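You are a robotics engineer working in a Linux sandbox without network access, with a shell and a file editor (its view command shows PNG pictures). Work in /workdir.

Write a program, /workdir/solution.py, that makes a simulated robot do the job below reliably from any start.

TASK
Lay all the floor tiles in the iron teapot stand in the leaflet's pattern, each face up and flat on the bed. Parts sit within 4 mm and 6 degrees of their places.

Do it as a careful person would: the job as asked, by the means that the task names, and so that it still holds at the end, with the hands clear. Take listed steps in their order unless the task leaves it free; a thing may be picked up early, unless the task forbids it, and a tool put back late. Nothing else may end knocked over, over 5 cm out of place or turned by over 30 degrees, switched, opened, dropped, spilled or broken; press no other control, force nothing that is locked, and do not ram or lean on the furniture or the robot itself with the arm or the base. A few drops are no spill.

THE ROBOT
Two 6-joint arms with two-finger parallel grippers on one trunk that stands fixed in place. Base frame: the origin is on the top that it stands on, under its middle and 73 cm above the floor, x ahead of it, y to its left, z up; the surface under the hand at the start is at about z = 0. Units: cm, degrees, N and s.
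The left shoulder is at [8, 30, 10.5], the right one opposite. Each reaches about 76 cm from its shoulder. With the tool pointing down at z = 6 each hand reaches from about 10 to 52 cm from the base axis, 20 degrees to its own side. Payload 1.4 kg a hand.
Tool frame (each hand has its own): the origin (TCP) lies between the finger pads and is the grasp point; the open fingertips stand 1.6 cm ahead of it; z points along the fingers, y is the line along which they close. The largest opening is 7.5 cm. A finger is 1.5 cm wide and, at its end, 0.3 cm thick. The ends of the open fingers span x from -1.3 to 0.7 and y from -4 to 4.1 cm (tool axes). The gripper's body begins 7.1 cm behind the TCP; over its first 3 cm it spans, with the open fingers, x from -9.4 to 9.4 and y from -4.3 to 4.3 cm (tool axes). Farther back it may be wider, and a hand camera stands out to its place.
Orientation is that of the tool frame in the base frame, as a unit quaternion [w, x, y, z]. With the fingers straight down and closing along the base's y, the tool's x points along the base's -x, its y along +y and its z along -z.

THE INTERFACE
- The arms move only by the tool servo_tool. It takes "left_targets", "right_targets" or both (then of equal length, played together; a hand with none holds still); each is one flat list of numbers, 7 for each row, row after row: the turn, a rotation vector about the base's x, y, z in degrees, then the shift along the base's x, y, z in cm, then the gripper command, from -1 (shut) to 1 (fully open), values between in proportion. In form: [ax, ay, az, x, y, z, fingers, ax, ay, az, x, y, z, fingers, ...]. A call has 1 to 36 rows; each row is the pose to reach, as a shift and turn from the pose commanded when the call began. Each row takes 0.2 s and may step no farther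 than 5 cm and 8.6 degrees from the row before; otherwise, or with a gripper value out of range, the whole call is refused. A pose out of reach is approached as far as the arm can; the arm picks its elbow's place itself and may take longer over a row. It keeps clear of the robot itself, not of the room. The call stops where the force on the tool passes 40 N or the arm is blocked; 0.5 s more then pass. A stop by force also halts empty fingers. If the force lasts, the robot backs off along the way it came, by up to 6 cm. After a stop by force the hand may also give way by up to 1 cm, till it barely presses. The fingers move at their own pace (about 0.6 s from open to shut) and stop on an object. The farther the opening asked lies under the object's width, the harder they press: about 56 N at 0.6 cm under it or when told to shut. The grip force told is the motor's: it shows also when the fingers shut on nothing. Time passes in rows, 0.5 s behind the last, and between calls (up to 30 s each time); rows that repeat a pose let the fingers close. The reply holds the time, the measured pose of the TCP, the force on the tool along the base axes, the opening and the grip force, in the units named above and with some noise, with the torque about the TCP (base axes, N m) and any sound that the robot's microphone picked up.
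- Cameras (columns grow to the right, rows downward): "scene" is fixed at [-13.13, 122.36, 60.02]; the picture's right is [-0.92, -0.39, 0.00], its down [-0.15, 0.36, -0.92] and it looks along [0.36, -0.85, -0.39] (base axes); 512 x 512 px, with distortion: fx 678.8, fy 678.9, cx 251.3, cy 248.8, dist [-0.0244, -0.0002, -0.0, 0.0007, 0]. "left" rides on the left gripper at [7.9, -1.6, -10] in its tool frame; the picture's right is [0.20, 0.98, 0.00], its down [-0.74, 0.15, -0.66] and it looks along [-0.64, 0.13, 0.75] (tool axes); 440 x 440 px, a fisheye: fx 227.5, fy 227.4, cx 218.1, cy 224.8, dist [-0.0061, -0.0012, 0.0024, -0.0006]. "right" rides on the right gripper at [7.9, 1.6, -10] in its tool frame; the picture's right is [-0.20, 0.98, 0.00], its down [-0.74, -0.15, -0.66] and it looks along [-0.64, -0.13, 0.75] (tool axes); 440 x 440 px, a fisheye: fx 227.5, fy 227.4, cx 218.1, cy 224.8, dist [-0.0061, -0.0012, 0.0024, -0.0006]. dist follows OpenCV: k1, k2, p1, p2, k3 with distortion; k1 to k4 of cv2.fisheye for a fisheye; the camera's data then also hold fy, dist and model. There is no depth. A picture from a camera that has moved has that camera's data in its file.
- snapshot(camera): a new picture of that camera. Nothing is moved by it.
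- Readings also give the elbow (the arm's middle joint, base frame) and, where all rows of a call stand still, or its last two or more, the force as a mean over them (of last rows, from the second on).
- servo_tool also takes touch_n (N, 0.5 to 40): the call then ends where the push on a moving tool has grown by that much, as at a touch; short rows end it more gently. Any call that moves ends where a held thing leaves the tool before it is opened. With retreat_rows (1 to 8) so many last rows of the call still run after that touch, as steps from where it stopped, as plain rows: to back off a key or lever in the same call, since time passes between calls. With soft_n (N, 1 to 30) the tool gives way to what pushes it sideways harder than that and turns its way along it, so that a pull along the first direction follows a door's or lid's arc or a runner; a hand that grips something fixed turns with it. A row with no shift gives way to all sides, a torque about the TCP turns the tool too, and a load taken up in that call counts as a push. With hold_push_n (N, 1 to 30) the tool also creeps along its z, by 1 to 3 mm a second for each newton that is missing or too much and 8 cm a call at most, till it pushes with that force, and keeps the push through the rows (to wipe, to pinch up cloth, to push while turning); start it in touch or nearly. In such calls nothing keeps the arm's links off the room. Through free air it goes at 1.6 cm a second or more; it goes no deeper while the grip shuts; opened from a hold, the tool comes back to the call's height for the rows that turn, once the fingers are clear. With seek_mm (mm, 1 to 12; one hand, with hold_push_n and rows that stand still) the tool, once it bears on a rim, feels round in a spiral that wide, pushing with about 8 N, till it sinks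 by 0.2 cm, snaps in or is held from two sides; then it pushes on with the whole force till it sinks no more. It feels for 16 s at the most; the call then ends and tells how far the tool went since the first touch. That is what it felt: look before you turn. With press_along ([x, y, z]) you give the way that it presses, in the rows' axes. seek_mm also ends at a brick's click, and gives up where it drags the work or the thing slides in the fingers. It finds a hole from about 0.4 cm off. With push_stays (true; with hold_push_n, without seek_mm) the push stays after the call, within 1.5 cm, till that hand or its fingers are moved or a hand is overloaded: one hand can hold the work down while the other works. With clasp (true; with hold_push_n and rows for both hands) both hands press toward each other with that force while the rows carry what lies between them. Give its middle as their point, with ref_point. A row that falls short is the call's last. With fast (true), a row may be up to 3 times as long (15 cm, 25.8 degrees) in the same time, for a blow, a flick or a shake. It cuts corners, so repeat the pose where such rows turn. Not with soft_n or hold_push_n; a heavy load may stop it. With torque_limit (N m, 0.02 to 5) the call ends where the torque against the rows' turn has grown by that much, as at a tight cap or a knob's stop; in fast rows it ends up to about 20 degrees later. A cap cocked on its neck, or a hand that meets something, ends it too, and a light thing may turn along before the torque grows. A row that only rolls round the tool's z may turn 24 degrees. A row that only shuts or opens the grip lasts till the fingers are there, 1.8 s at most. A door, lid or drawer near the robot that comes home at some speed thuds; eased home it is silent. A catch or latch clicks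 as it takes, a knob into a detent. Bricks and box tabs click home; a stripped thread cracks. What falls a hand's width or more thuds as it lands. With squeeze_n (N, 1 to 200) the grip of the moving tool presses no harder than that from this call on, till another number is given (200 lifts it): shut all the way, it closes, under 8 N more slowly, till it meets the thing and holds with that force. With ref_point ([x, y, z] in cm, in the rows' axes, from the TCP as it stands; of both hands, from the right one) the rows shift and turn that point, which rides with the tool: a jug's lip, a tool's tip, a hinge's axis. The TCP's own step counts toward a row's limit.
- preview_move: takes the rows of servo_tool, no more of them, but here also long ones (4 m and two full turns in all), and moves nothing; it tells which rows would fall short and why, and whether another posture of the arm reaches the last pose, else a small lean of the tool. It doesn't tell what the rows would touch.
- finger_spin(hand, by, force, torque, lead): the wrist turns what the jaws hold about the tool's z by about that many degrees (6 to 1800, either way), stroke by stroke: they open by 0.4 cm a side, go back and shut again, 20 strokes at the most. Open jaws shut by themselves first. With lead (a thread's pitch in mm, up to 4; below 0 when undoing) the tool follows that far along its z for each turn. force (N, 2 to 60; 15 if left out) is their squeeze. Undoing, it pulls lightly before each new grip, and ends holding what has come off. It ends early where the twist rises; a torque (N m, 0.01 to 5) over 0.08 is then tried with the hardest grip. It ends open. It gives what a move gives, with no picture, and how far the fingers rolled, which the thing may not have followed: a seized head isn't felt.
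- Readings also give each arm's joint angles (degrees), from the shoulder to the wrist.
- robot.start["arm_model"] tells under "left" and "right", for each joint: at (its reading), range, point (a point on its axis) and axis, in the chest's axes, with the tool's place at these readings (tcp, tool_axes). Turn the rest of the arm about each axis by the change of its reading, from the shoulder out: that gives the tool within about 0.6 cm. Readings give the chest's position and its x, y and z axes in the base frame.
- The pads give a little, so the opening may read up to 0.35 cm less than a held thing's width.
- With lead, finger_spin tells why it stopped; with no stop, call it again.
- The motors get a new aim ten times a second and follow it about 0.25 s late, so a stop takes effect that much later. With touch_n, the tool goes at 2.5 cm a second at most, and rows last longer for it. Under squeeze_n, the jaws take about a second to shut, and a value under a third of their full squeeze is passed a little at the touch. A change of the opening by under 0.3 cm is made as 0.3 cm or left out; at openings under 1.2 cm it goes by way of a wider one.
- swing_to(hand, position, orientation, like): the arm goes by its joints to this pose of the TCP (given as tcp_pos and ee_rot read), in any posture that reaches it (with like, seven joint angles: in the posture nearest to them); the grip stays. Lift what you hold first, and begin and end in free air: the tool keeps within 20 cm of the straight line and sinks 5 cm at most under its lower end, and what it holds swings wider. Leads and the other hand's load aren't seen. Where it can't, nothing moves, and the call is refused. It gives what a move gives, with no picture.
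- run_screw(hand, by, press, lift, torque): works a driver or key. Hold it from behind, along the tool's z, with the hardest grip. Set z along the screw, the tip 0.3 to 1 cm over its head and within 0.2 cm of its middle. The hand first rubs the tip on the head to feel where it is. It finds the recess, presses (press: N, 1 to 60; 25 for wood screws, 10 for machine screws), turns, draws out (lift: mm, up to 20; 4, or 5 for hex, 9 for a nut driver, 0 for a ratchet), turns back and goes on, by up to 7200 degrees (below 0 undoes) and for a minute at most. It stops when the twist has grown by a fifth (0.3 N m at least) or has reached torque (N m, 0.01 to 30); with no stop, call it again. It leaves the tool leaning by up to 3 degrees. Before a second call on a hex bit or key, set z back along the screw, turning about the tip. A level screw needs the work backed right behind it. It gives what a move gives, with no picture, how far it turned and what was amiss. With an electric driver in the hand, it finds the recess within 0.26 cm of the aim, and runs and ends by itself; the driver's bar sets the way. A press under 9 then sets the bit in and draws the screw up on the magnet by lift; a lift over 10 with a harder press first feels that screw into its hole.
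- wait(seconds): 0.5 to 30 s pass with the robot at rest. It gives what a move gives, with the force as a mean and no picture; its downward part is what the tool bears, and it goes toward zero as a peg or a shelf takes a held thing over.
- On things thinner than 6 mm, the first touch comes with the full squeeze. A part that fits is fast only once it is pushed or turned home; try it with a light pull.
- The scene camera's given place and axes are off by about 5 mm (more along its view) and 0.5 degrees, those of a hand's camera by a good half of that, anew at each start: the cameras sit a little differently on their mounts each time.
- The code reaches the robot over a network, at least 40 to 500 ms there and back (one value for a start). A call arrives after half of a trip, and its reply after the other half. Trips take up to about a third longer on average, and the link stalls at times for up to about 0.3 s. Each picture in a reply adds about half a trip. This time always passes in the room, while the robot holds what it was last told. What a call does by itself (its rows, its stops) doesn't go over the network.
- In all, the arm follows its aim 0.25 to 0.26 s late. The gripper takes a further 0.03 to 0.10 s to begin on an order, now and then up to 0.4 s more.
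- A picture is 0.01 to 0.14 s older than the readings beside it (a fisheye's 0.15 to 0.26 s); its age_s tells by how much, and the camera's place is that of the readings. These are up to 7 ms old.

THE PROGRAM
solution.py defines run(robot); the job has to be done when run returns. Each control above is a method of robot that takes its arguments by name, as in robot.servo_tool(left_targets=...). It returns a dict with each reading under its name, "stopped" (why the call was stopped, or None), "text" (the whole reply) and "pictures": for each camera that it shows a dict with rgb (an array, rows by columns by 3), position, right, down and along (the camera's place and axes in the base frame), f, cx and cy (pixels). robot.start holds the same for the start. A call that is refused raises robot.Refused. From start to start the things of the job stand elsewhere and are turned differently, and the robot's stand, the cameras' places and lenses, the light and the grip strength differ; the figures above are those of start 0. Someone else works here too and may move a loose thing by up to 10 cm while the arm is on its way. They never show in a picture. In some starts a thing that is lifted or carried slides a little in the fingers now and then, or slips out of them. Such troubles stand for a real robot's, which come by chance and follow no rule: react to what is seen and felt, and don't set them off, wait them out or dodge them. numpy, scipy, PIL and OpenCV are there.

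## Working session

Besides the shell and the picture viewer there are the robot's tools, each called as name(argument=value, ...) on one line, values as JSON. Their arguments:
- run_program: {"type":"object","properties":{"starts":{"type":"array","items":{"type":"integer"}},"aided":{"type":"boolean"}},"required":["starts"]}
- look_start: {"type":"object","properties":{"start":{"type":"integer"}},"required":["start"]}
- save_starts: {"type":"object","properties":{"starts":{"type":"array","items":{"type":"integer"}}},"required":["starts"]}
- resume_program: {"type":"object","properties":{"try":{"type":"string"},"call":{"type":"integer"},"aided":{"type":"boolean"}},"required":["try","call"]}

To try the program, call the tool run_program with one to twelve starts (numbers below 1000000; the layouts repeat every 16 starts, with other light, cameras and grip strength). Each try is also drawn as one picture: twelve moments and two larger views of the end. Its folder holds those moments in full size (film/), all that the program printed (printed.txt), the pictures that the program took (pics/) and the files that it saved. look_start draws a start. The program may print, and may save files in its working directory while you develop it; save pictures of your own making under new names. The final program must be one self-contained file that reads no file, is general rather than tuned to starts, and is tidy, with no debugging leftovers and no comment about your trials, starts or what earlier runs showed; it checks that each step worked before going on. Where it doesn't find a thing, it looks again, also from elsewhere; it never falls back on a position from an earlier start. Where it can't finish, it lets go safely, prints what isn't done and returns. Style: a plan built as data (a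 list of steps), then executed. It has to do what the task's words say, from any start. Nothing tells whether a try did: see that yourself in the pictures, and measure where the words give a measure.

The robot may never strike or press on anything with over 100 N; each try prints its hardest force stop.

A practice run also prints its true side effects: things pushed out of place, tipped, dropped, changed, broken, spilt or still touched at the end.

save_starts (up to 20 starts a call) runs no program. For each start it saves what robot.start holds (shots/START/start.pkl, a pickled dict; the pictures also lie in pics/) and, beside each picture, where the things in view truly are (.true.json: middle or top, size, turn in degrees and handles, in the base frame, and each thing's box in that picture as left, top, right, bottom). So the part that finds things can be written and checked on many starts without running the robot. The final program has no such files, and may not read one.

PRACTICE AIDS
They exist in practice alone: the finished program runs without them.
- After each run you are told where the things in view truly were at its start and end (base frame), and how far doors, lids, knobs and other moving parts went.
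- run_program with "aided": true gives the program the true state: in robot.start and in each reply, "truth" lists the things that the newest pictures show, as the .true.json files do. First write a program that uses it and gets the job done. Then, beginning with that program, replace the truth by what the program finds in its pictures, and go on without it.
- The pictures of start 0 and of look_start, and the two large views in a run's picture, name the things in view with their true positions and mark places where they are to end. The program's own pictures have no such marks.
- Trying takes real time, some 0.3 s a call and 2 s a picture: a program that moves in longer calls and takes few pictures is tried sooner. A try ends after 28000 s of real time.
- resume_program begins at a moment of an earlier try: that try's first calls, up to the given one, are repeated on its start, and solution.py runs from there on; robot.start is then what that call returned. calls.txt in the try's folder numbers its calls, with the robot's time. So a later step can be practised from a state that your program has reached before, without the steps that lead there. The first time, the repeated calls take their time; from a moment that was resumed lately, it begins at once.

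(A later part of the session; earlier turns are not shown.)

```bash
cd /workdir && cat src/40_vision.py
```

```text
# ------------------------------------------------------------------------------------ pictures

PIXEL_NOISE = 0.35
LENS_CIRCLE, GRIPPER_ROW = 226, 300  # the part of a picture that shows the room
UPPER_ARM_SHELL = faces(raised(rectangle(7, 7.4), -4, UPPER_ARM))
FINGER_EDGES = Edges((cuts[a], cuts[b], Z, Z, 1.0)
                     for cuts in (finger_cuts(OPEN, side).reshape(-1, 3) for side in (1, -1))
                     for a, b in [(0, 2), (1, 5), (2, 6), (5, 9)])


def sample(image, pixels, method=cv2.INTER_NEAREST):
    grid = pixels.reshape(len(pixels), -1, 2).astype(np.float32)
    return cv2.remap(image, grid, None, method).reshape(pixels.shape[:-1] + image.shape[2:])


def blur(image, sigma):
    return cv2.GaussianBlur(image.astype(np.float32), (0, 0), sigma)


def paint(image, pixels, value, margin=0):
    """Fills the convex hull of the pixels."""
    hull = cv2.convexHull((pixels * 16).astype(np.int32))
    cv2.fillConvexPoly(image, hull, value, shift=4)
    if margin:
        cv2.polylines(image, [hull], True, value, 2 * margin, shift=4)
    return image


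class Lens:
    """A hand camera's fisheye."""

    def __init__(self, picture):
        self.focal = np.array([picture["f"], picture["fy"]])
        self.centre = np.array([picture["cx"], picture["cy"]])
        self.bend = np.polynomial.Polynomial([1, *picture["dist"]])
        offsets = np.indices(picture["rgb"].shape[1::-1]).T - self.centre
        angle = radius = norm(offsets / self.focal, axis=2, keepdims=True)
        for _ in range(4):
            angle = radius / self.bend(angle ** 2)
        self.rays = np.dstack([unit(offsets / self.focal) * np.sin(angle), np.cos(angle)])
        self.clear = (norm(offsets, axis=2) < LENS_CIRCLE).astype(np.uint8)
        self.clear[GRIPPER_ROW:] = self.clear[:4] = self.clear[:, :4] = self.clear[:, -4:] = 0

    def project(self, points):
        angle = np.arctan2(norm(points[..., :2], axis=-1, keepdims=True), points[..., 2:])
        radius = angle * self.bend(np.minimum(angle ** 2, 2))
        return unit(points[..., :2]) * radius * self.focal + self.centre


@dataclass
class Sighting:
    """A thing's pose before the camera, and how the misfit of its edges grows away from it."""
    pose: np.ndarray
    curvature: np.ndarray
    pull: np.ndarray
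    support: float
    doubt: float


class View:
    """A picture from a hand, with the arm's readings at that moment."""

    def __init__(self, arm, lens, rgb):
        self.arm, self.joints, self.drive, self.opening = arm, arm.joints, arm.drive(), arm.opening
        self.lens, self.rgb = lens, rgb.astype(np.float32)
        self.grain = np.median(norm(np.diff(self.rgb, axis=1), axis=2)[lens.clear[:, 1:] > 0])
        self.camera = self.clear = self.tone = self.colours = None

    def place(self, camera, mount):
        """Sets the camera's pose, masks the arm and sorts the pixels by colour."""
        self.camera, self.clear = camera, self.lens.clear.copy()
        for side, cut in product((1, -1), range(3)):
            corners = finger_cuts(self.opening, side)[cut:cut + 2].reshape(-1, 3)
            paint(self.clear, self.lens.project(apply(inv(mount), corners)), 0, 4)
        shoulder, *_, hand = self.arm.links(self.joints)
        eye = inv(shoulder) @ hand @ mount
        ahead = apply(eye, 30 * self.lens.rays.reshape(-1, 3))
        self.clear[hides(UPPER_ARM_SHELL, eye[:3, 3], ahead, 0).reshape(self.clear.shape)] = 0
        red, green, blue = np.moveaxis(np.log(blur(self.rgb, 0.8) + 8), 2, 0)
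        tone = np.dstack([(red + green + blue) / 3, red - blue, green - (red + blue) / 2])
        self.tone = tone - self.table_tone(tone)
        bright, warm, green = np.moveaxis(self.tone, 2, 0)
        blue = cv2.morphologyEx(self.clear * (warm < -0.16), cv2.MORPH_CLOSE, np.ones((9, 9)))
        self.colours = np.select(
            [ndimage.binary_fill_holes(blue), warm > 0.24, (green > 0.06) & (bright < 0.15),
             bright > 0.11, bright < -0.42, abs(warm) < 0.12],
            [BLUE, WARM, GREEN, LIGHT, DARK, TABLE], OTHER).astype(np.uint8)

    def table_tone(self, tone):
        """The tone that the bare table has, or would have, at each pixel."""
        coarse, rays = blur(tone, 1.5)[::4, ::4], self.lens.rays[::4, ::4]
        down = np.maximum(-rays @ self.camera[2, :3], 0.01)
        rough = cv2.morphologyEx(coarse, cv2.MORPH_GRADIENT, np.ones((3, 3))).max(2)
        calm = ((rough < 0.07) & (self.clear[::4, ::4] > 0) & (self.camera[2, 3] / down < 80)
                & (abs(coarse[..., 1]) < 0.45) & (coarse[..., 0] > 4.2))
        areas = (4 / self.lens.focal[0] * self.camera[2, 3]) ** 2 / down ** 3
        patches, count = ndimage.label(calm)
        wide = [patches == n for n in range(1, count + 1) if areas[patches == n].sum() > 50]
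        tones = np.array([np.median(coarse[patch], axis=0) for patch in wide]).reshape(-1, 3)
        merits = [np.log(patch.sum()) - 30 * abs(green) - 4 * abs(warm)
                  for patch, (_, warm, green) in zip(wide, tones)]
        if not wide:
            return np.median(coarse[self.clear[::4, ::4] > 0], axis=0)
        main = tones[np.argmax(merits)]
        bare = np.any(np.array(wide)[(abs(tones - main) < [0.3, 0.1, 0.04]).all(1)], axis=0)
        sums = np.dstack([coarse - main, np.ones(bare.shape)]) * bare[..., None]
        sums = blur(sums, 3) + 0.03 * blur(sums, 15)
        return main + cv2.resize(sums[..., :3] / (sums[..., 3:] + 1e-6), tone.shape[1::-1])

    def pixels(self, points):
        return self.lens.project(apply(inv(self.camera), points))

    def shows(self, points, blockers=()):
        """Which of the points, given before the camera, are in sight."""
        seen = sample(self.clear, self.lens.project(points)) > 0
        for frame, solid, margin in blockers:
            seen &= ~hides(solid, inv(frame)[:3, 3], apply(inv(frame), points), margin)
        return seen

    def trace(self, edges, frame, blockers):
        """The edge points in sight: index, pixel, outward normal and its rate with the pose."""
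        eye = unit(inv(frame)[:3, 3] - edges.points)
        facing = np.maximum((eye * edges.first).sum(1), (eye * edges.second).sum(1)) > 0.03
        index = np.flatnonzero(facing & self.shows(apply(frame, edges.points), blockers))
        points = edges.points[index]
        pixels = self.lens.project(apply(frame, points))
        ahead = self.lens.project(apply(frame, points + 0.01 * edges.along[index]))
        normals = unit(ahead - pixels) @ [[0, 1], [-1, 0]]
        rates = slope(lambda six: (self.lens.project(apply(frame @ twist(six), points))
                                   * normals).sum(1), 6)
        return index, pixels, normals, rates

    def contrast(self, pixels, normals, reach, own):
        """The change of colour across each edge point, and whether the thing's own colour ends there."""
        steps = np.arange(-reach - 1.5, reach + 0.6, 0.5)
        across = pixels[:, None] + steps[:, None] * normals[:, None]
        aside = normals[:, None] @ [[0, 1], [-1, 0]]
        colours = sum(sample(self.rgb, across + n * aside, cv2.INTER_CUBIC) for n in (-1, 0, 1)) / 3
        change = norm(colours[:, 4:] - colours[:, 2:-2], axis=2)
        away = np.nan_to_num(norm(colours - own[:, None], axis=2))
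        ends = np.where(away[:, 4:] < away[:, 2:-2], 0.1, 1) / (1 + (away[:, :-4] / (12 + 0.1 * change)) ** 2)
        return steps[3:-1], change, np.maximum(ends, 0.1)

    def doubt(self, edges, frame, spread):
        """By how many pixels the edges may well be off."""
        rates = self.trace(edges, frame, ())[3]
        return np.sqrt(((rates @ spread) * rates).sum(1).max(initial=0))

    def narrowed(self, edges, frame, spread):
        """What is left of a pose's spread once its edges are known to within a pixel or two."""
        rates = self.trace(edges, frame, ())[3]
        return inv(inv(spread) + rates.T @ rates / (2 * len(rates) + 1))

    def search(self, edges, frame, spread, doubt, blockers, own):
        """Finds the edges from afar, by drawing poses from an ever narrower cloud."""
        index, pixels, normals, rates = self.trace(edges, frame, blockers)
        if doubt < 1 or len(index) < 10:
            return np.zeros(6)
        steps, change, ends = self.contrast(pixels, normals, int(3 * doubt + 2), own(frame, index))
        sharp = change - ndimage.grey_opening(change, size=(1, 11))
        merit = sharp / (sharp + 7) * (ends if doubt < 4 else 1)
        random, mean, cloud = np.random.default_rng(0), np.zeros(6), spread
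        for width in np.geomspace(doubt + 1, 1, 11):
            smooth = ndimage.gaussian_filter1d(merit, width, axis=1)
            tries = random.multivariate_normal(mean, cloud, 800, method="cholesky")
            bins = np.clip(np.rint(2 * (tries @ rates.T - steps[0])).astype(int), 0, len(steps) - 1)
            scores = (smooth[np.arange(len(index)), bins].sum(1)
                      - 0.2 * ((tries @ inv(spread)) * tries).sum(1))
            best = tries[np.argsort(-scores)[:50]]
            mean, cloud = best.mean(0), (best - mean).T @ (best - mean) / 42
        return mean

    def fit(self, edges, start, spread, blockers=(), inset=None, faintest=1):
        """Fits a thing's edges to the picture. Its own colour shows at the inset points."""
        def own(frame, index):
            if inset is None:
                return np.full((len(index), 3), np.nan)
            colours = sample(self.rgb, self.lens.project(apply(frame, inset[index])))
            return np.where(edges.weight[index, None] == 1, colours, np.nan)

        doubt = self.doubt(edges, start, spread)
        if doubt > 40:
            return None
        moved = self.search(edges, start, spread, doubt, blockers, own)
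        moved += self.search(edges, start @ twist(moved), spread / 9, doubt / 3, blockers, own)
        for width in (2.0, 1.4, 1.2):
            frame = start @ twist(moved)
            index, pixels, normals, rates = self.trace(edges, frame, blockers)
            if len(index) < 10:
                return None
            offsets, strength, ends = nearest_peaks(*self.contrast(pixels, normals, 4, own(frame, index)), width)
            line = edges.line[index]
            crowd = np.bincount(line, minlength=1)[line]
            worth = edges.weight[index] * ends * strength / (strength + 10) * np.minimum(3 / crowd, 0.5)
            step = np.zeros(6)
            for _ in range(6):
                misfit = offsets - rates @ step
                weighted = rates.T * worth / (PIXEL_NOISE * (1 + (misfit / (0.6 * width)) ** 2)) ** 2
                step = solve(weighted @ rates + inv(spread), weighted @ offsets - solve(spread, moved))
            moved = moved + step
        columns = edges.column[index]
        found = columns[(abs(misfit) < 1) & (strength > 1.5 * self.grain + faintest)]
        support = np.average(np.isin(columns, found),
                             weights=np.minimum(crowd ** -0.5, 0.35) / np.bincount(columns)[columns])
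        return Sighting(frame, weighted @ rates, weighted @ offsets, support, doubt)

    def match(self, kind, votes, floor):
        """The level pose in which a thing of this kind covers the pixels that vote for it most."""
        eye, height = self.camera[:3, 3], floor + kind.height
        rays = self.lens.rays[votes == 1] @ self.camera[:3, :3].T
        middle = eye[:2] + np.median(rays[:, :2] / rays[:, 2:], axis=0) * (height - eye[2])
        cell = kind.radius / 24
        grid = middle + cell * np.mgrid[-64:65, -64:65].T
        votes = sample(np.float32(votes),
                       self.pixels(np.dstack([grid, np.full((129, 129), height)])), cv2.INTER_LINEAR)
        foot = (eye[:2] - middle) * kind.height / (eye[2] - floor) / cell
        found = []
        for yaw in np.linspace(0, kind.period, 36, endpoint=False):
            face, whole = np.zeros((2, 89, 89), np.float32)
            for outline in (kind.outline, HANDLES) if kind is STAND else (kind.outline,):
                top = outline @ level(0, 0, yaw)[:2, :2].T / cell + 44
                paint(face, top, 1)
                paint(whole, np.vstack([top, top + foot]), 1)
            scores = (cv2.matchTemplate(votes.clip(0), whole + 0.3 * face, cv2.TM_CCORR)
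                      + cv2.matchTemplate(votes.clip(None, 0), face + 0.3 * whole, cv2.TM_CCORR))
            _, score, _, (column, row) = cv2.minMaxLoc(scores)
            found.append((score, *grid[row + 44, column + 44], yaw))
        return level(*max(found)[1:], floor)


def nearest_peaks(steps, change, favour, width):
    """For each row, the place, height and favour of a strong peak near its middle."""
    inner, rows = change[:, 1:-1], np.arange(len(change))
    peaks = (inner >= change[:, :-2]) & (inner > change[:, 2:]) & (inner > 3)
    merit = change / (change + 10) * favour * np.exp(-0.5 * (steps / width) ** 2)
    best = (peaks * merit[:, 1:-1]).argmax(1)
    before, peak, after = (change[rows, best + n] * peaks[rows, best] for n in range(3))
    place = steps[best + 1] + 0.25 * (after - before) / (2 * peak - before - after + 1e-6)
    return place, peak, favour[rows, best + 1]
```

```bash
cd /workdir && cat src/50_world.py
```

```text
# ------------------------------------------------------------------------------------ the world

def doubts(across, up, tilt, yaw):
    """Standard deviations of a pose, given in cm and degrees."""
    return np.array([across, across, up, tilt * DEG, tilt * DEG, yaw * DEG])


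# An arm's errors: camera mount, base, and each joint's offset, sag, backlash and passing wobble.
WOBBLE = np.array([0.07, 0.06, 0.06, 0.1, 0.1, 0.15]) * DEG
ARM_USUAL = np.r_[np.zeros(18), 0, 0.4, 0.1, 1.0, 0.5, 0, 0.1, 0.05, 0.03, 0.06, 0.09, 0.19,
                  np.zeros(6)] * DEG
ARM_DOUBT = np.r_[doubts(0.35, 0.6, 0.4, 0.4), doubts(0.15, 0.4, 0.7, 0.1),
                  np.array([1, 1, 1.2, 2.5, 2.5, 4]) * DEG, np.full(6, 0.5 * DEG), np.full(6, 0.04 * DEG), WOBBLE]
MODEL_DOUBT = doubts(0.01, 0.02, 0.15, 0.05)
LYING = doubts(5.0, 0.005, 0.02, 40)
# How far a thing may have moved since it was last seen, and how much better it has to fit for that.
MOVES = [(0.0, 0.0), (0.15, 0.06), (0.4, 0.12), (0.9, 0.2)]
IN_FINGERS = np.array([1, 0.1, 1, 0.15, 0.4, 0.1])
CLOSE_UP = 28  # a picture from as near as this overrules what was known


@dataclass(eq=False)
class Thing:
    """A tile or the stand. Its pose is kept relative to what bears it: table, stand or arm."""
    kind: Kind
    part: np.ndarray
    bearer: object = None
    anchor: np.ndarray = None
    trust: int = 0
    seen_in: View = None
    nearest: float = np.inf
    failures: Counter = field(default_factory=Counter)  # of each grip, where it lies now


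class World:
    """What is known of the things and of the arms' errors, kept in one Kalman filter."""

    def __init__(self, robot, arms):
        self.robot, self.arms = robot, arms
        self.lenses = {arm: Lens(robot.start["pictures"][arm.name]) for arm in arms}
        self.parts = {arm: np.arange(36) + 36 * n for n, arm in enumerate(arms)}
        self.last_joints = {arm: arm.joints for arm in arms}
        self.start_afresh()

    def start_afresh(self):
        self.state, self.spread = np.tile(ARM_USUAL, 2), np.diag(np.tile(ARM_DOUBT, 2) ** 2)
        self.things, self.leaflet, self.belief, self.counted = [], None, 1.0, False

    @property
    def stand(self):
        stands = [thing for thing in self.things if thing.kind is STAND]
        return max(stands, key=lambda thing: thing.trust, default=None)

    @property
    def tiles(self):
        return [thing for thing in self.things if thing.kind is not STAND]

    @property
    def laid(self):
        return [tile for tile in self.tiles if isinstance(tile.bearer, Thing)]

    def held(self, arm):
        return next((tile for tile in self.tiles if tile.bearer is arm), None)

    def loose(self, kind=None):
        return [tile for tile in self.tiles
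                if not tile.bearer and tile.trust > 1 and kind in (None, tile.kind)]

    def missing(self):
        return NEEDED - Counter(tile.kind for tile in self.tiles if tile.trust > 1)

    def is_doubtful(self, tile):
        surplus = sum(other.kind is tile.kind for other in self.tiles) > NEEDED[tile.kind]
        return tile in self.things and (tile.trust < 3 or (surplus and not tile.bearer))

    def goal(self, tile, place):
        """The pose of a tile at a place in the stand."""
        return tile.kind.turned_like(self.pose(self.stand) @ place, self.pose(tile))

    def tile_in(self, slot):
        return next((tile for tile in self.laid if tile.kind is slot.kind
                     and apart(self.pose(tile), self.goal(tile, slot.pose)) < 1.8), None)

    def lies_right(self, slot, distance, degrees):
        tile = self.tile_in(slot)
        return tile and is_near(self.pose(tile), self.goal(tile, slot.pose), distance, degrees)

    def hand(self, arm, q=None, drive=0.0, change=0.0):
        """The true pose of a hand: as it stands, or at the joint angles q."""
        if q is None:
            q, drive = arm.joints, arm.drive()
        _, base, offset, sag, backlash, wobble = (self.state + change)[self.parts[arm]].reshape(6, 6)
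        true = q + offset + sag * loads(q) - backlash * drive + wobble
        return shift(arm.base) @ twist(base) @ shift(-arm.base) @ arm.hand(true)

    def mount(self, arm, change=0.0):
        return arm.mount @ twist((self.state + change)[self.parts[arm][:6]])

    def camera(self, view, change=0.0):
        return self.hand(view.arm, view.joints, view.drive, change) @ self.mount(view.arm, change)

    def pose(self, thing, change=0.0):
        local = thing.anchor @ twist((self.state + change)[thing.part])
        if isinstance(thing.bearer, Arm):
            return self.hand(thing.bearer, change=change) @ local
        return self.pose(thing.bearer, change) @ local if thing.bearer else local

    def put(self, thing, frame, doubt, bearer=None):
        """Starts afresh with a thing's pose."""
        self.state[thing.part] = self.spread[thing.part] = self.spread[:, thing.part] = 0
        thing.bearer, thing.anchor = bearer, np.eye(4)
        thing.anchor = inv(self.pose(thing)) @ frame
        self.loosen(thing, doubt)

    def loosen(self, thing, doubt):
        self.spread[thing.part, thing.part] += doubt ** 2

    def stir(self):
        """Allows for the stand and the laid tiles having been touched."""
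        self.loosen(self.stand, doubts(0.02, 0, 0, 0.07))
        for tile in self.laid:
            self.loosen(tile, doubts(0.06, 0, 0, 3 / tile.kind.radius))

    def forget(self, thing):
        self.things = [other for other in self.things if other is not thing]

    def new_thing(self, kind):
        taken = {thing.part[0] for thing in self.things}
        first = next(n for n in range(72, len(self.state) + 6, 6) if n not in taken)
        if first == len(self.state):
            self.state, self.spread = np.pad(self.state, (0, 6)), np.pad(self.spread, (0, 6))
        return Thing(kind, first + np.arange(6))

    def rates(self, predict, parts, frame):
        """How a predicted pose, seen from the frame, changes with the filter's numbers."""
        index, rates = np.unique(np.concatenate(parts)), np.zeros((6, len(self.state)))

        def moved(part):
            return untwist(inv(frame) @ predict(np.bincount(index, part, len(self.state))))
        rates[:, index] = slope(moved, len(index))
        return rates

    def spread_of(self, rates):
        return rates @ self.spread @ rates.T + np.diag(MODEL_DOUBT ** 2)

    def weigh(self, seen, predicted, spread):
        """The step that a sighting asks for and the certainty that it adds; None if it can't be."""
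        miss = untwist(inv(seen.pose) @ predicted)
        curvature, pull = self.belief * seen.curvature, self.belief * seen.pull
        gain = inv(np.eye(6) + curvature @ spread)
        step = gain @ (pull - curvature @ miss)
        left = miss + spread @ step
        surprise = step @ spread @ step + left @ curvature @ left - 2 * pull @ left
        return (step, gain @ curvature) if surprise < 30 else None

    def update(self, rates, step, certainty):
        reach = self.spread @ rates.T
        self.state += reach @ step
        self.spread -= reach @ certainty @ reach.T
        self.spread = (self.spread + self.spread.T) / 2

    def blockers(self, view, thing):
        """The solids that may hide part of a thing, posed before the camera."""
        found, place = [], self.pose(thing)
        for other in self.things:
            frame = self.pose(other)
            if other is not thing and (other.bearer is view.arm or apart(frame, place)
                                       < thing.kind.radius + other.kind.radius + 4):
                solids = RIM_SOLIDS if other.kind is STAND else [other.kind.solid]
                margin = 0.2 if other.bearer is view.arm else -0.02
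                found += [(inv(view.camera) @ frame, solid, margin) for solid in solids]
        return found

    def sight(self, view, thing, start=None):
        """Tries to make out a thing in a picture, where it is thought to be or at start."""
        def predict(change):
            return inv(self.camera(view, change)) @ self.pose(thing, change)
        kind, blockers, predicted = thing.kind, self.blockers(view, thing), predict(0.0)
        parts = [self.parts[view.arm], thing.part, getattr(thing.bearer, "part", thing.part)]
        rates = self.rates(predict, parts, predicted if start is None else start)
        spread, distance, found = self.spread_of(rates), norm(predicted[:3, 3]), []
        if start is not None:
            guess = view.narrowed(kind.edges, start, spread + np.diag(LYING ** 2))
            guess, moves = guess + np.diag(doubts(0.04 * kind.outline.max(), 0, 0, 2) ** 2), MOVES[:1]
        elif thing.bearer or view.doubt(kind.edges, predicted, spread) < max(5, 150 / distance):
            guess, moves = spread, MOVES if self.counted and distance < CLOSE_UP else MOVES[:1]
        else:
            return False
        play = IN_FINGERS if thing.bearer is view.arm else doubts(1, 0, 0, 45 / kind.radius)
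        for move, handicap in moves:
            more = np.diag((move * play) ** 2)
            seen = view.fit(kind.edges, predicted if start is None else start, guess + more, blockers,
                            kind.inset, faintest=1 if thing.bearer or kind is STAND else 4)
            lesson = seen and self.weigh(seen, predicted, spread + more)
            if lesson:
                found.append((seen.support - handicap, move, seen, lesson))
                if seen.support > 0.9:
                    break
        if not found:
            return False
        _, move, seen, lesson = max(found, key=lambda fit: fit[0])
        if move:
            needed = 0.85
        elif start is not None:
            needed = 0.72 if thing.trust else 0.8
        else:
            needed = self.support_needed(view, thing, seen)
        if seen.support < needed or not self.looks_like(view, thing, seen, blockers):
            return False
        self.loosen(thing, move * play)
        self.update(rates, *lesson)
        thing.seen_in, thing.trust, view.camera = view, thing.trust + 1, self.camera(view)
        thing.nearest = min(thing.nearest, distance)
        return True

    def support_needed(self, view, thing, seen):
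        """The share of a thing's edges that has to show where they were expected."""
        if thing.kind is STAND or thing in self.laid:
            return min(0.6 + 0.04 * seen.doubt, 0.72)
        in_shade = apart(self.mount(view.arm) @ seen.pose, np.eye(4)) < 1.5 and view.opening < 5.3
        return 0.45 if thing.bearer or in_shade else 0.85

    @staticmethod
    def looks_like(view, thing, seen, blockers):
        """Whether what lies within the fitted edges has the thing's colour."""
        kind, top = thing.kind, apply(seen.pose, thing.kind.top)
        pixels = view.lens.project(top[view.shows(top, blockers)])
        if not pixels.size:
            return False
        unclear = norm(seen.pose[:3, 3]) < 17 or np.median(sample(view.rgb, pixels).max(1)) > 248
        if kind is STAND or (thing.trust and unclear):  # in the hand's shade, or overexposed
            return True
        tone = sample(view.tone, pixels).mean(0)
        misses = {other: norm((tone - other.tone) * [1, 1.3, 3]) for other in (STAND, *TILES)}
        plain = thing.trust or np.mean(sample(view.colours, pixels) == kind.colour) > 0.65
        return plain and misses[kind] < min(misses.values()) + 0.12

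    def picture(self, arm):
        return View(arm, self.lenses[arm], self.robot.snapshot(camera=arm.name)["pictures"][arm.name]["rgb"])

    def look(self, arm):
        view = self.picture(arm)
        self.study(view)
        return view

    def learn(self, views):
        """Learns the arms' errors and the things' places from the first pictures."""
        self.start_afresh()
        for view in views[1::3]:
            self.find_fingers(view)
        self.belief = 0.05
        for arm in self.arms:
            self.calibrate([view for view in views if view.arm is arm])
        for view in views:
            self.study(view)
        if not self.stand:
            raise Trouble("the stand isn't to be seen")
        self.find_leaflet(views)
        self.belief, self.things = 1.0, [self.stand]
        for view in views:
            self.study(view)

    def calibrate(self, views):
        """Studies an arm's pictures in several orders, as a false find at the outset misleads."""
        before, outcomes = (self.state, self.spread), []
        for first in (2, 3, 5, 9):
            self.state, self.spread, self.things = *map(np.copy, before), []
            for view in views[first:] + views[:first] + views[first:first + 1]:
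                self.study(view)
            sightings = sum(thing.trust for thing in self.things if thing.trust > 2)
            outcomes.append((sightings, self.state, self.spread))
        _, self.state, self.spread = max(outcomes, key=lambda outcome: outcome[0])
        self.things = []

    def study(self, view):
        """Updates the known things from a picture, adds new ones and forgets those that are gone."""
        arm, wobble = view.arm, self.parts[view.arm][-6:]
        kept = 0.9 * np.exp(-norm(view.joints - self.last_joints[arm]) / (25 * DEG))
        self.last_joints[arm] = view.joints
        self.state[wobble] *= kept
        self.spread[wobble] *= kept
        self.spread[:, wobble] *= kept
        self.spread[wobble, wobble] += (1 - kept ** 2) * WOBBLE ** 2
        view.place(self.camera(view), self.mount(arm))
        for thing in sorted(self.things, key=lambda thing: (
                thing.bearer is not arm, thing.kind is not STAND, apart(self.pose(thing), view.camera))):
            if self.top_colours(view, thing).size > 0.15 * len(thing.kind.top):
                self.sight(view, thing)
        self.discover(view)
        for thing in self.things:
            if thing.seen_in is not view and not thing.bearer:
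                colours, whole = self.top_colours(view, thing), len(thing.kind.top)
                if thing.kind is not STAND and (colours == TABLE).sum() > 0.7 * whole:
                    close = apart(self.pose(thing), view.camera) < CLOSE_UP
                    thing.trust = 0 if close else thing.trust - 1
                thing.trust -= thing.trust < 3 and len(colours) == whole
        self.things = [thing for thing in self.things if thing.trust > 0]

    def top_colours(self, view, thing):
        """The colours that a picture shows where a thing's top should be in sight."""
        top = apply(inv(view.camera) @ self.pose(thing), thing.kind.top)
        shown = view.shows(top)
        if shown.any():
            shown = view.shows(top, self.blockers(view, thing) if thing.kind is not STAND else ())
        return sample(view.colours, view.lens.project(top))[shown]

    def unexplained(self, view):
        """The part of a picture that shows none of the tiles made out in it."""
        rest = view.clear.copy()
        for tile in self.tiles:
            if tile.seen_in is view or tile.bearer is view.arm:
                for z in np.linspace(-THICK, 0, 4):
                    border = view.pixels(apply(self.pose(tile), tile.kind.border + z * Z))
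                    cv2.fillPoly(rest, [np.rint(border).astype(np.int32)], 0)
        return cv2.erode(rest, np.ones((3, 3)))

    def discover(self, view):
        """Looks for a thing in each patch of colour that no known thing explains."""
        down = np.maximum(-view.lens.rays @ view.camera[2, :3], 0.01)
        areas = ((view.camera[2, 3] - THICK) / view.lens.focal[0]) ** 2 / down ** 3
        near = (view.camera[2, 3] / down < 85) & (down > 0.33)
        for kind in (STAND, *TILES):
            if not self.wants(view, kind):
                continue
            rest, size = self.unexplained(view), ConvexHull(kind.outline).volume
            patches, count = ndimage.label(ndimage.binary_opening(
                (view.colours == kind.colour) & near & (rest > 0)))
            sizes = ndimage.sum(areas, patches, np.arange(count) + 1) / size
            fringes = ndimage.grey_dilation(patches, 13) * (patches == 0) * view.clear
            bare = ndimage.sum((view.colours == TABLE) - 0.2, fringes, np.arange(count) + 1) > 0
            for number in np.flatnonzero(bare & (sizes > (0.1 if kind is STAND else 0.35)) & (sizes < 5)) + 1:
                others = (view.colours != TABLE) * 1.3 - 1 if kind is STAND else -1
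                self.adopt(view, kind, view.match(kind, np.where(patches == number, 1, others) * rest, 0.0))

    def shows_stand(self, view):
        return self.stand and (self.stand.seen_in is view or sum(tile.seen_in is view for tile in self.laid) > 1)

    def wants(self, view, kind):
        """Whether a thing of this kind may be somewhere in a picture where none is known."""
        if kind is STAND:
            return not self.shows_stand(view)
        return not self.counted or kind in self.missing() or any(
            tile.kind is kind and not tile.bearer and tile.seen_in is not view
            and apart(self.pose(tile), view.camera) < 1.5 * CLOSE_UP
            and self.top_colours(view, tile).size for tile in self.tiles)

    def adopt(self, view, kind, frame):
        """Takes a find for a known thing that lies near it, or else for a new one."""
        start = inv(view.camera) @ frame
        rings = apply(start, np.array([kind.ring, kind.ring + kind.height * Z]))
        around = sample(view.colours, view.lens.project(rings))[:, view.shows(rings[0])]
        bare = (around == TABLE).any(0)
        if bare.sum() < max(0.35 * len(kind.ring), 0.55 * len(bare)) or not self.on_open_table(frame, view):
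            return
        for thing in sorted(self.things, key=lambda thing: apart(self.pose(thing), frame)):
            if thing.kind is kind and thing.seen_in is not view and apart(self.pose(thing), frame) < 6:
                if self.sight(view, thing, inv(view.camera) @ kind.turned_like(frame, self.pose(thing))):
                    return
        rivals = [other for other in self.things if not other.bearer
                  and gap(self.outline(other), placed(kind.outline, frame)) < -0.6]
        if any(other.seen_in is view or norm(start[:3, 3]) > max(other.nearest, CLOSE_UP)
               or (other.kind is STAND and other.trust > 2) for other in rivals if kind is not STAND):
            return
        if any(other.seen_in is view and other.kind is STAND for other in rivals):
            return
        thing = self.new_thing(kind)
        known = next((other for other in rivals if other.kind is kind), None)
        self.put(thing, kind.turned_like(frame, self.pose(known)) if known else frame, LYING)
        before, self.things = self.things, [other for other in self.things if other not in rivals]
        if not self.sight(view, thing, inv(view.camera) @ self.pose(thing)):
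            self.things = before
        elif known:  # it has been moved, along with what it bears
            known.part, known.anchor, known.seen_in = thing.part, thing.anchor, view
            known.nearest = thing.nearest
            self.things.append(known)
        else:
            self.things.append(thing)

    def on_open_table(self, frame, view):
        """Whether a place is off the robot's feet, the stand's handles and the leaflet."""
        point = frame[None, :3, 3] + THICK * Z
        if any(outside(faces(foot), point[:, :2])[0] < 1.5 for foot in FEET):
            return False
        if self.stand and self.stand.trust > 1:
            local = apply(inv(self.pose(self.stand)), point)[:, :2]
            if abs(local[0, 0]) > 12 and outside(faces(HANDLES), local)[0] < 0:
                return False
        return self.leaflet is None or not hides(faces(apply(self.leaflet, LEAFLET)),
                                                 view.camera[:3, 3], point, 1.5)[0]

    def find_leaflet(self, views):
        """Finds the leaflet, behind the stand, by its white paper and its nine pictures."""
        spots = np.array(list(product(np.arange(-23, 24, 2.0), np.arange(-0.09, 0.88, 0.06))))
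        paper = ((abs(spots[:, 0]) < 21) & (spots[:, 1] > 0)
                 & (abs(spots[:, None] - LEAFLET_PICTURES) > [5.5, 0.085]).any(2).all(1))
        points = np.c_[spots[:, 0], 15.3 * spots[:, 1], 26.5 * spots[:, 1], np.ones(len(spots))]
        best = self.pose(self.stand)
        best = best @ level(0, 0, np.pi * (best[:2, 1] @ best[:2, 3] < 0)) @ shift(22 * Y)
        for view in views:
            view.camera = self.camera(view)
        views = sorted(views, key=lambda view: -view.shows(points @ (inv(view.camera) @ best)[:3].T).sum())
        for steps in np.array([[2.4, 2.2, 6 * DEG], [0.3, 0.4, 1 * DEG]]):
            frames = np.array([best @ level(*steps * n)
                               for n in product(range(-9, 10), range(-6, 7), range(-5, 6))])
            cloud, scores = points @ frames[:, :3].transpose(0, 2, 1), 0
            for view in views[:5]:
                white = blur(view.clear * (2.0 * (view.colours == LIGHT) - 1), steps[0] + 1)
                scores += sample(white, view.pixels(cloud)) @ (paper - paper.mean()) / len(paper)
            best = frames[scores.argmax()]
        self.leaflet_score = scores.max()
        self.leaflet = best if scores.max() > 0.2 else None

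    def outline(self, thing):
        return placed(thing.kind.outline, self.pose(thing))

    def find_fingers(self, view):
        """Learns where the camera sits on the hand from the outline of the open fingers."""
        view.clear = view.lens.clear
        predicted = inv(self.mount(view.arm))
        rates = self.rates(lambda change: inv(self.mount(view.arm, change)),
                           [self.parts[view.arm][:6]], predicted)
        seen = view.fit(FINGER_EDGES, predicted, self.spread_of(rates))
        lesson = seen and seen.support > 0.7 and self.weigh(seen, predicted, self.spread_of(rates))
        if lesson:
            self.update(rates, *lesson)
```

```bash
cd /workdir && cat src/60_motion.py src/70_choices.py
```

```text
# ------------------------------------------------------------------------------------ moving

TRAVEL_HEIGHT = 5.2
ELBOW_ROOM = 29.3  # what a folded arm needs to turn round
DETOURS = [(34, 6), (26, 6), (21, 7), (18.5, 12), (26, 16)]  # the wrist's reach, the tips' height
# The arm as chains of balls: link, first and last centre in the link's frame, radius.
BALLS = [(0, (0, 0, 0), (0, 0, 26.4), 4.0), (1, (-5.8, 0, 1.4), (0, 0, 25.2), 3.8),
         (3, (0, 0, 0), (-5.2, 0, 0), 3.8), (4, (4.5, 0, 15), (4.5, 0, 11), 3.5),
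         (4, (-1, 3, 9.6), (8.2, 3, 9.6), 1.4), (4, (-1, -3, 9.6), (8.2, -3, 9.6), 1.4),
         (4, (-7.8, -1.6, 11.2), (-7.8, 1.6, 11.2), 1.8)]


def chain(first, last, radius):
    """Rows of centre and radius of balls that overlap along a line."""
    centres = np.linspace(first, last, int(norm(np.subtract(last, first)) / radius) + 2)
    return np.c_[centres, np.full(len(centres), radius)]


TRUNK = np.vstack([chain((-1.2, 0, 10.5), (-15.9, 0, 54.5), 2.5), chain((0, 0, 4), (0, 0, 8), 4.0),
                   [0, 0, 1, 5.4], chain((6, 30, 1), (6, 30, 6), 4.2), chain((6, -30, 1), (6, -30, 6), 4.2)])


def above(arm, hand):
    """The pose over this one in which a hand travels; higher far out, where the arm sags."""
    out = (hand[:3, 3] - arm.base) * [1, 1, 0]
    far = max(0, norm(out) - 42)
    return shift(max(TRAVEL_HEIGHT + 0.06 * far - hand[2, 3], 2) * Z - 0.025 * far * unit(out)) @ hand


class Mover:
    """Moves the hands to true poses, clear of everything that is known."""

    def __init__(self, world):
        self.world = world

    def joints_for(self, arm, target):
        """The joint angles that truly bring a hand to the pose, or None."""
        q = arm.solve(target)
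        for _ in range(3):
            if not np.isnan(q).any():
                q = arm.solve(target @ inv(self.world.hand(arm, q)) @ arm.hand(q))
        return q if np.all((JOINT_LOW <= q) & (q <= JOINT_HIGH)) else None

    def balls(self, arm, q):
        links = [*arm.links(q)[:4], self.world.hand(arm, q)]
        return np.vstack([chain(*apply(links[link], np.array(ends)), radius)
                          for link, *ends, radius in BALLS])

    def gauge(self, arm, ignore=()):
        """A function of joint angles and opening that tells how much room the arm has to spare."""
        world = self.world
        other = next(other for other in world.arms if other is not arm)
        round_ones = np.vstack([TRUNK, self.balls(other, other.parked)])
        solids = [(np.array([[0, 0, 1, 0]]), 0.1)]
        solids += [(faces(raised(plate, 0, 3)), 0.2) for plate in FOOT_PLATES]
        load = [apply(inv(world.hand(arm)) @ world.pose(tile), tile.kind.corners)
                for tile in world.tiles if tile.bearer is arm and tile not in ignore]
        for thing in world.things:
            if thing not in ignore and thing.bearer is not arm:
                shapes = STAND_SOLIDS if thing.kind is STAND else [thing.kind.solid]
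                solids += [(planes @ inv(world.pose(thing)), 0.15) for planes in shapes]
        if world.leaflet is not None:
            bases = apply(inv(world.leaflet), np.array([arm.base, other.base]))
            wall = np.array([[0, -1, 0, max(*LEAFLET[:, 1], *bases[:, 1] + ELBOW_ROOM)]])
            solids += [(planes @ inv(world.leaflet), 0.6) for planes in (faces(LEAFLET), wall)]

        def room(q, opening):
            if q is None:
                return -np.inf
            cuts = np.hstack([finger_cuts(opening, side) for side in (1, -1)])
            tips = np.vstack([*cuts, *(cuts[1:] + cuts[:-1]) / 2, *load])
            balls = np.vstack([self.balls(arm, q)[4:] + [0, 0, 0, 0.7], np.c_[apply(world.hand(arm, q), tips), 0 * tips[:, 0]]])
            centres, radii = balls[:, :3], balls[:, 3]
            spare = (norm(centres[:, None] - round_ones[:, :3], axis=2) - round_ones[:, 3]).min(1)
            spare = np.min([spare, *(outside(planes, centres) - margin for planes, margin in solids)], axis=0)
            return min((spare - radii).min(), 2 * arm.own_room(q))
        return room

    def sweep(self, arm, start, end):
        """Joint angles along the way between two postures, the fingertips changing height evenly."""
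        way = np.linspace(start, end, int(abs(end - start).sum() / (2.5 * DEG)) + 2)
        hands = np.array([arm.hand(q) for q in way])
        hands[:, 2, 3] = np.linspace(hands[0, 2, 3], hands[-1, 2, 3], len(way))
        even = np.array([arm.solve(hand) for hand in hands])
        return np.clip(np.where(np.isnan(even), way, even), JOINT_LOW - 2 * DEG, JOINT_HIGH + 2 * DEG)

    def follow(self, arm, way):
        """Plays as few of these closely spaced postures as the limit on a row allows."""
        rows, hands = [arm.aim], [arm.hand(q) for q in way]
        for hand, ahead in zip(hands, hands[1:]):
            step = untwist(inv(rows[-1]) @ ahead)
            if norm(step[:3]) > 3.5 or norm(step[3:]) > 8 * DEG:
                rows.append(hand)
        arm.play(rows[1:] + [hands[-1]] * 3)

    def route(self, arm, opening, end, *onward):
        """The simplest way to a posture that has room, provided that the arm can then go onward."""
        start, gauge = arm.commanded(), self.gauge(arm)

        def room(q):
            return gauge(q + stiction(q) * SHOULDER, opening)
        enough = min(0.3, room(start) - 0.3, room(end) - 0.3)
        most, best = -np.inf, None
        for stops in [[], *([arm.posture(q[0], out, up, roll=q[5]) for q in (start, end)]
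                            for out, up in DETOURS)]:
            stops = [start, *stops, end]
            way = np.vstack([self.sweep(arm, a, b) for a, b in zip(stops, stops[1:])])
            most, best = max((most, best), (min(map(room, way)), way), key=lambda pair: pair[0])
            if most >= enough:
                break
        if most < min(enough, -0.5) or arm.balks_at([*best[::len(best) // 24 + 1], end, *onward], opening):
            raise NoWay(f"the {arm.name} arm has no free way")
        return best

    def gets_to(self, arm, opening, *hands):
        """Whether a hand can come down to the first of these poses and pass through the others."""
        try:
            self.route(arm, opening, *(self.reach(arm, hand) for hand in (above(arm, hands[0]), *hands)))
        except NoWay:
            return False
        return True

    def swing(self, arm, end):
        self.follow(arm, self.route(arm, min(max(arm.grip, arm.opening), OPEN), end))

    def reach(self, arm, target):
        q = self.joints_for(arm, target)
        if q is None:
            raise NoWay(f"a pose is out of the {arm.name} arm's reach")
        return q

    def travel(self, arm, target):
        """Brings a hand to a pose in free air, with the other arm out of the way."""
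        for other in self.world.arms:
            if other is not arm:
                self.park(other)
        self.swing(arm, self.reach(arm, target))

    def park(self, arm):
        if abs(arm.joints - arm.parked).max() > 3 * DEG:
            self.rise(arm)
            self.swing(arm, arm.parked)

    def glide(self, arm, end, pace=1.0):
        """Moves the commanded pose straight to its end, by the pace in each row."""
        arm.play(between(arm.aim, end, pace, 5 * DEG) + [end] * 2)

    def trail(self, arm, way):
        """Follows joint angles closely, by leading each moving joint by what it will trail."""
        lead = 0.8 * stiction(arm.joints) * np.clip((way[-1] - arm.joints) / (0.3 * DEG), -1, 1)
        arm.play([arm.hand(q + lead) for q in [*way, way[-1]]])

    def by_shoulder(self, arm, q, down):
        """The turn of the shoulder that lowers a hand by so much."""
        return SHOULDER * down / (apart(arm.hand(q), shift(arm.base)) - SHOULDER_OUT)

    def sink(self, arm, down):
        """Lowers a hand till it is borne, by the shoulder alone: friction holds the other joints."""
        q = arm.commanded() + stiction(arm.joints) * SHOULDER
        arm.play([arm.hand(q + self.by_shoulder(arm, q, part)) for part in np.linspace(0, down, 5)])
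        for _ in range(5):
            before = arm.joints[1]
            q[1] = before + 1.3 * stiction(q)[1] + 0.45 * DEG
            arm.play([arm.hand(q)])
            if arm.joints[1] - before < 0.15 * DEG:
                return

    def alight(self, arm, target):
        """Sets a hand, or what it holds, gently down on the table."""
        q = self.reach(arm, target)
        q = q - self.by_shoulder(arm, q, 1.6)
        self.glide(arm, arm.hand(q))
        arm.rock(q)
        self.sink(arm, 2.2)
        arm.play([arm.hand(arm.joints - 0.1 * stiction(arm.joints) * SHOULDER)])

    def unload(self, arm):
        """Raises a hand just off what bears it."""
        start, q = arm.joints, arm.commanded()
        for lead in np.arange(0.7, 2.0, 0.13):
            q[1] = (start - lead * stiction(start) - self.by_shoulder(arm, start, 0.2))[1]
            arm.play([arm.hand(q)])
            if (arm.hand(arm.joints) - arm.hand(start))[2, 3] > 0.2:
                return

    def slide(self, arm, frame, goal):
        """Moves a frame that rides with a hand sideways to its goal; friction holds the height."""
        q, riding = arm.joints, inv(self.world.hand(arm)) @ frame

        def miss(change):
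            return flatten(inv(goal) @ self.world.hand(arm, arm.joints + change @ SIDEWAYS) @ riding)
        for gain in (1.0, 0.8, 0.8):
            left = miss(np.zeros(3))
            if norm(left * [1, 1, 4]) < 0.05:
                return
            q = q - gain * solve(slope(miss, 3), left) @ SIDEWAYS
            arm.rock(q, (1, 0, 0, 1, 1, 1))

    def lift_off(self, arm):
        """Lifts a hand, at first by the shoulder alone, to the height at which it travels."""
        q = self.joints_for(arm, above(arm, self.world.hand(arm)))
        start = arm.joints - stiction(arm.joints) * SHOULDER
        arm.play([arm.hand(start - self.by_shoulder(arm, start, up)) for up in (0, 0, 0.3, 0.6, 0.9, 1.2, 1.2)])
        self.glide(arm, arm.hand(start - self.by_shoulder(arm, start, 4.5) if q is None
                                 else q - stiction(q) * SHOULDER))

    def rise(self, arm):
        if self.world.hand(arm)[2, 3] < TRAVEL_HEIGHT - 0.7:
            self.lift_off(arm)

    def settle(self, arm, q, across, up):
        """Brings a hand to rest within these distances of a posture, if friction allows."""
        self.glide(arm, arm.hand(q))
        for leniency in np.linspace(1, 2, 8):
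            arm.rock(q)
            miss = untwist(inv(arm.aim) @ arm.hand(arm.joints))
            arm.aim = arm.aim @ twist(miss * 0.7 / max(1, norm(miss[:3]) / 0.5))
            if norm(miss[:2]) < leniency * across and abs(miss[2]) < leniency * up:
                return


# ------------------------------------------------------------------------------------ choosing

BITE = 0.32  # how far the visible fingertips reach down a tile's side
TIP = 0.25  # the pads end this far beyond the visible fingertips
BODY_ZONE = 19  # as far ahead as this, the robot's own body may be in a hand's way
RUN_UP = 1.0  # a push begins this far behind a tile
# The hand's tilts, in degrees.
UPRIGHT = (0, 12, -12)
SLANTED = (*UPRIGHT, 25, -25, 35, -35, 43)
PUSHING = (0, 20, 35, 45, 52, 58, 62, 64, 66, 68)


@dataclass(frozen=True)
class Grip:
    """A way to pinch a tile: across its width, or from a triangle's tip to its long side."""
    arm: Arm
    degrees: int
    tilt: int

    def pose(self):
        """The hand in the tile's frame."""
        depth = BITE if self.tilt in UPRIGHT else 1.3 * BITE
        return level(0, 0, self.degrees * DEG, THICK - depth) @ turn(-self.tilt * DEG * Y)

    def same_as(self, other, kind):
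        turned = wrap((self.degrees - other.degrees) * DEG, kind.period)
        return (self.arm, self.tilt) == (other.arm, other.tilt) and abs(turned) < DEG


@dataclass
class Carry:
    """A tile is taken with one grip and set down so that the hand has the other at the goal."""
    tile: Thing
    take: Grip
    leave: Grip
    goal: np.ndarray
    cost: float


@dataclass
class Push:
    """The shut fingers move from a pose along a stroke, and a tile before them."""
    tile: Thing
    arm: Arm
    start: np.ndarray
    stroke: np.ndarray


def width_of(kind):
    return np.ptp(kind.outline[:, 1])


class Chooser:
    """Works out which hand can do what."""

    def __init__(self, world, mover):
        self.world, self.mover = world, mover
        self.table, self.setbacks, self.random = np.zeros((1, 2)), 0, np.random.default_rng(0)

    def whim(self):
        """A chance addition to a cost, so that a choice that keeps failing gives way to another."""
        return self.random.uniform(0, max(0, self.setbacks - 1))

    def note_table(self):
        """Wherever a thing has lain there is table, and in between too."""
        self.table = np.vstack([self.table, *(self.world.outline(thing)
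                                              for thing in self.world.things if thing.trust > 2)])

    def is_free(self, outline, tile, margin):
        """Whether an outline lies on the table, with a margin to all but the tile."""
        world = self.world
        others = [world.outline(thing) for thing in world.things if thing is not tile]
        others += [placed(HANDLES, world.pose(world.stand)), *FEET]
        if world.leaflet is not None:
            others.append(apply(world.leaflet, LEAFLET[[0, 3, 5, 2]])[:, :2])
        return (outside(faces(self.table), outline).max() < 2
                and all(gap(outline, other) > margin for other in others))

    def reach_of(self, frame):
        return min(apart(frame, shift(arm.base)) for arm in self.world.arms)

    def slack(self, grip, kind, frame, room):
        """How much wider than the tile the fingers can open there; zero if they don't fit."""
        q = self.mover.joints_for(grip.arm, frame @ grip.pose())
        return next((more for more in (1.6, 1.1, 0.7) if room(q, width_of(kind) + more + 0.3) > 0), 0)

    def grips(self, kind, frame, ignore, tilts=UPRIGHT):
        """The possible grips on a tile that lies at the frame, each with its cost."""
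        found = {}
        for arm in self.world.arms:
            room = self.mover.gauge(arm, ignore)
            for degrees, tilt in product(range(0, 360, 90 if kind.period < 2 else 180), tilts):
                grip = Grip(arm, degrees, tilt)
                low, high = (self.mover.joints_for(arm, hand)
                             for hand in (frame @ grip.pose(), above(arm, frame @ grip.pose())))
                slack = low is not None and self.slack(grip, kind, frame, room)
                if slack and room(high, OPEN) > 0:
                    strain = max(0, 50 - low[2] / DEG) / 10 + max(0, abs(low[5]) / DEG - 100) / 10
                    found[grip] = abs(tilt) / 8 + strain - slack + apart(frame, shift(arm.base)) / 30
        return found

    def grips_on(self, tile, tilts=UPRIGHT):
        """The grips that can take a tile from where it lies, each with its cost."""
        frame, opening = self.world.pose(tile), width_of(tile.kind) + 1.6
        return {grip: cost + 2 * tile.failures[grip] + self.whim()
                for grip, cost in self.grips(tile.kind, frame, [tile], tilts).items()
                if tile.failures[grip] < 2 and (
                    frame[0, 3] > BODY_ZONE or self.mover.gets_to(grip.arm, opening, frame @ grip.pose()))}

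    def grips_in(self, slot):
        stand = self.world.stand
        laid = [tile for tile in self.world.tiles if tile.bearer]
        return self.grips(slot.kind, self.world.pose(stand) @ slot.pose, [stand, *laid])

    @staticmethod
    def carries(tile, takes, leaves, goal):
        return [Carry(tile, take, leave, goal, takes[take] + leaves[leave])
                for take, leave in product(takes, leaves) if take.same_as(leave, tile.kind)]

    def into(self, slot, tiles):
        """The easiest way to carry one of the tiles straight into the slot, or None."""
        leaves = self.grips_in(slot)
        return cheapest([carry for tile in tiles
                         for carry in self.carries(tile, self.grips_on(tile), leaves, slot.pose)])

    def aside(self, tile, takes, wanted=None):
        """A way to a free spot from which the tile can be taken upright, by a wanted grip if given."""
        if not takes:
            return None
        kind, here = tile.kind, self.world.pose(tile)
        pairs = {(take.arm, grip.arm) for take in takes for grip in wanted or takes}
        low, high = self.table.min(0), self.table.max(0)

        def bother(spot):
            stretch = min(max(abs(norm(spot - arm.base[:2]) - 29) for arm in pair) for pair in pairs)
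            return (max(stretch, 6) + 0.15 * norm(spot - here[:2, 3]) + max(0, BODY_ZONE - spot[0])
                    + self.whim())
        spots = sorted(np.mgrid[low[0]:high[0]:2.5, low[1]:high[1]:2.5].reshape(2, -1).T, key=bother)
        for spot in spots[:300]:
            if not self.is_free(spot + rectangle(2, 2), tile, 2):
                continue
            found = []
            for yaw in np.arange(0, kind.period - DEG, 30 * DEG):
                goal = level(*spot, flatten(here)[2] + yaw)
                if self.is_free(placed(kind.outline, goal), tile, 2):
                    leaves = self.grips(kind, goal, [tile], {0} | {take.tilt for take in takes})
                    upright = {grip: cost for grip, cost in leaves.items() if grip.tilt in UPRIGHT}
                    onward = cheapest(self.carries(tile, upright, wanted or upright, None))
                    found += [replace(carry, cost=carry.cost + onward.cost)
                              for carry in self.carries(tile, takes, leaves, goal) if onward]
            if found:
                return cheapest(found)
        return None

    def strokes(self, tile):
        """The free ways to push a tile: how far out that leaves it, where to begin and the stroke."""
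        outline, here = self.world.outline(tile), self.world.pose(tile)
        for angle, length in product(np.arange(16) * np.pi / 8, (1.5, 4.0)):
            along = level(0, 0, angle)[:3, 0]
            if all(self.is_free(outline + part * length * along[:2], tile, margin)
                   for part, margin in [(0.4, -0.1), (0.8, -0.1), (1.2, 0.5)]):
                there = shift(length * along) @ here
                freed = bool(self.grips(tile.kind, there, [tile], SLANTED))
                behind = outline.mean(0) - np.arange(0, 13, 0.1)[:, None] * along[:2]
                tip = behind[np.argmax(outside(faces(outline), behind) > RUN_UP)]
                yield self.reach_of(there) - 3 * freed + self.whim(), tip, (RUN_UP + length) * along

    def push(self, tile):
        """The easiest push that frees a tile for the fingers or brings it nearer, or None."""
        rooms = {arm: self.mover.gauge(arm, [tile]) for arm in self.world.arms}
        options = [(cost + (tilt / 45) ** 3 + abs(veer) / 40 + abs(roll) / 500, arm, stroke,
                    level(*tip, bearing(tip - arm.base[:2]) + veer * DEG, 0.9)
                    @ turn(-tilt * DEG * Y) @ turn(roll * DEG * Z))
                   for (cost, tip, stroke), arm, tilt, veer, roll in product(
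                       self.strokes(tile), rooms, PUSHING, (0, 18, -18, 35, -35), (0, 85, -85))]
        found = []
        for cost, arm, stroke, start in sorted(options, key=lambda option: option[0]):
            if len(found) < 150 and self.mover.joints_for(arm, start) is not None:
                way = (start, above(arm, start), shift(stroke / 2) @ start, shift(stroke) @ start)
                tight = -min(0, *(rooms[arm](self.mover.joints_for(arm, hand), 0) for hand in way))
                found += [(cost + 6 * tight, Push(tile, arm, start, stroke))] * int(tight < 1)
        return next((push for _, push in sorted(found, key=lambda pair: pair[0])
                     if self.mover.gets_to(push.arm, 0, push.start, shift(push.stroke) @ push.start)), None)

    def nudge(self, tile, goal):
        """A push on a free side of a laid tile that takes it toward its goal, or None."""
        pairs = zip(sides(self.world.outline(tile)), sides(placed(tile.kind.outline, goal)))
        options = [((a + b - c - d) @ normal[:2] / 2, (a + b) / 2, normal)
                   for (a, b, normal), (c, d, _) in pairs]
        rooms = {arm: self.mover.gauge(arm) for arm in self.nearest_arms(goal[:3, 3])}
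        for proud, middle, normal in sorted(options, key=lambda option: -option[0]):
            for tilt, arm, side in product(UPRIGHT, rooms, (90, -90)):
                start = (level(*middle + 0.8 * normal[:2], bearing(normal) + side * DEG, BED + 0.4)
                         @ turn(tilt * DEG * Y))
                if proud > -0.05 and all(rooms[arm](self.mover.joints_for(arm, hand), 0) > 0
                                         for hand in (start, above(arm, start))):
                    return Push(tile, arm, start, -(0.45 + proud) * normal)
        return None

    def way_in(self, slot):
        """Where a tile is to enter its slot, clear of its neighbours."""
        world = self.world
        stand, outline = world.pose(world.stand), placed(slot.kind.outline, slot.aim)
        others = [placed(tile.kind.outline, inv(stand) @ world.pose(tile)) for tile in world.laid]
        others = [other for other in others + RIM_PARTS if gap(outline, other) < 0.9]

        def cost(offset):
            tight = [max(0.0, 0.27 - gap(outline + offset, other)) for other in others]
            return 6 * norm(tight) ** 2 + norm(offset) ** 2
        best = minimize(cost, np.zeros(2), method="Powell", options={"xtol": 0.01}).x
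        return stand @ shift([*best.clip(-0.6, 0.6), slot.mouth - BED]) @ slot.aim

    def nearest_arms(self, point):
        return sorted(self.world.arms, key=lambda arm: abs(norm(point - arm.base) - 30))

    def viewpoints(self, point):
        """Arms and postures from which a camera sees the point, the nearest first."""
        rooms = {arm: self.mover.gauge(arm) for arm in self.nearest_arms(point)}
        for (distance, tilt), arm, roll in product([(7, 0), (8, 20), (12, 35), (22, 45), (35, 55)], rooms, (0, 70, -70)):
            hand = (level(*point[:2], bearing(point - arm.base), point[2]) @ turn(-tilt * DEG * Y)
                    @ turn(roll * DEG * Z) @ shift([3, 0, distance]))
            q = self.mover.joints_for(arm, hand)
            if rooms[arm](q, OPEN) > 0.5:
                yield arm, hand


def cheapest(carries):
    return min(carries, key=lambda carry: carry.cost, default=None)
```

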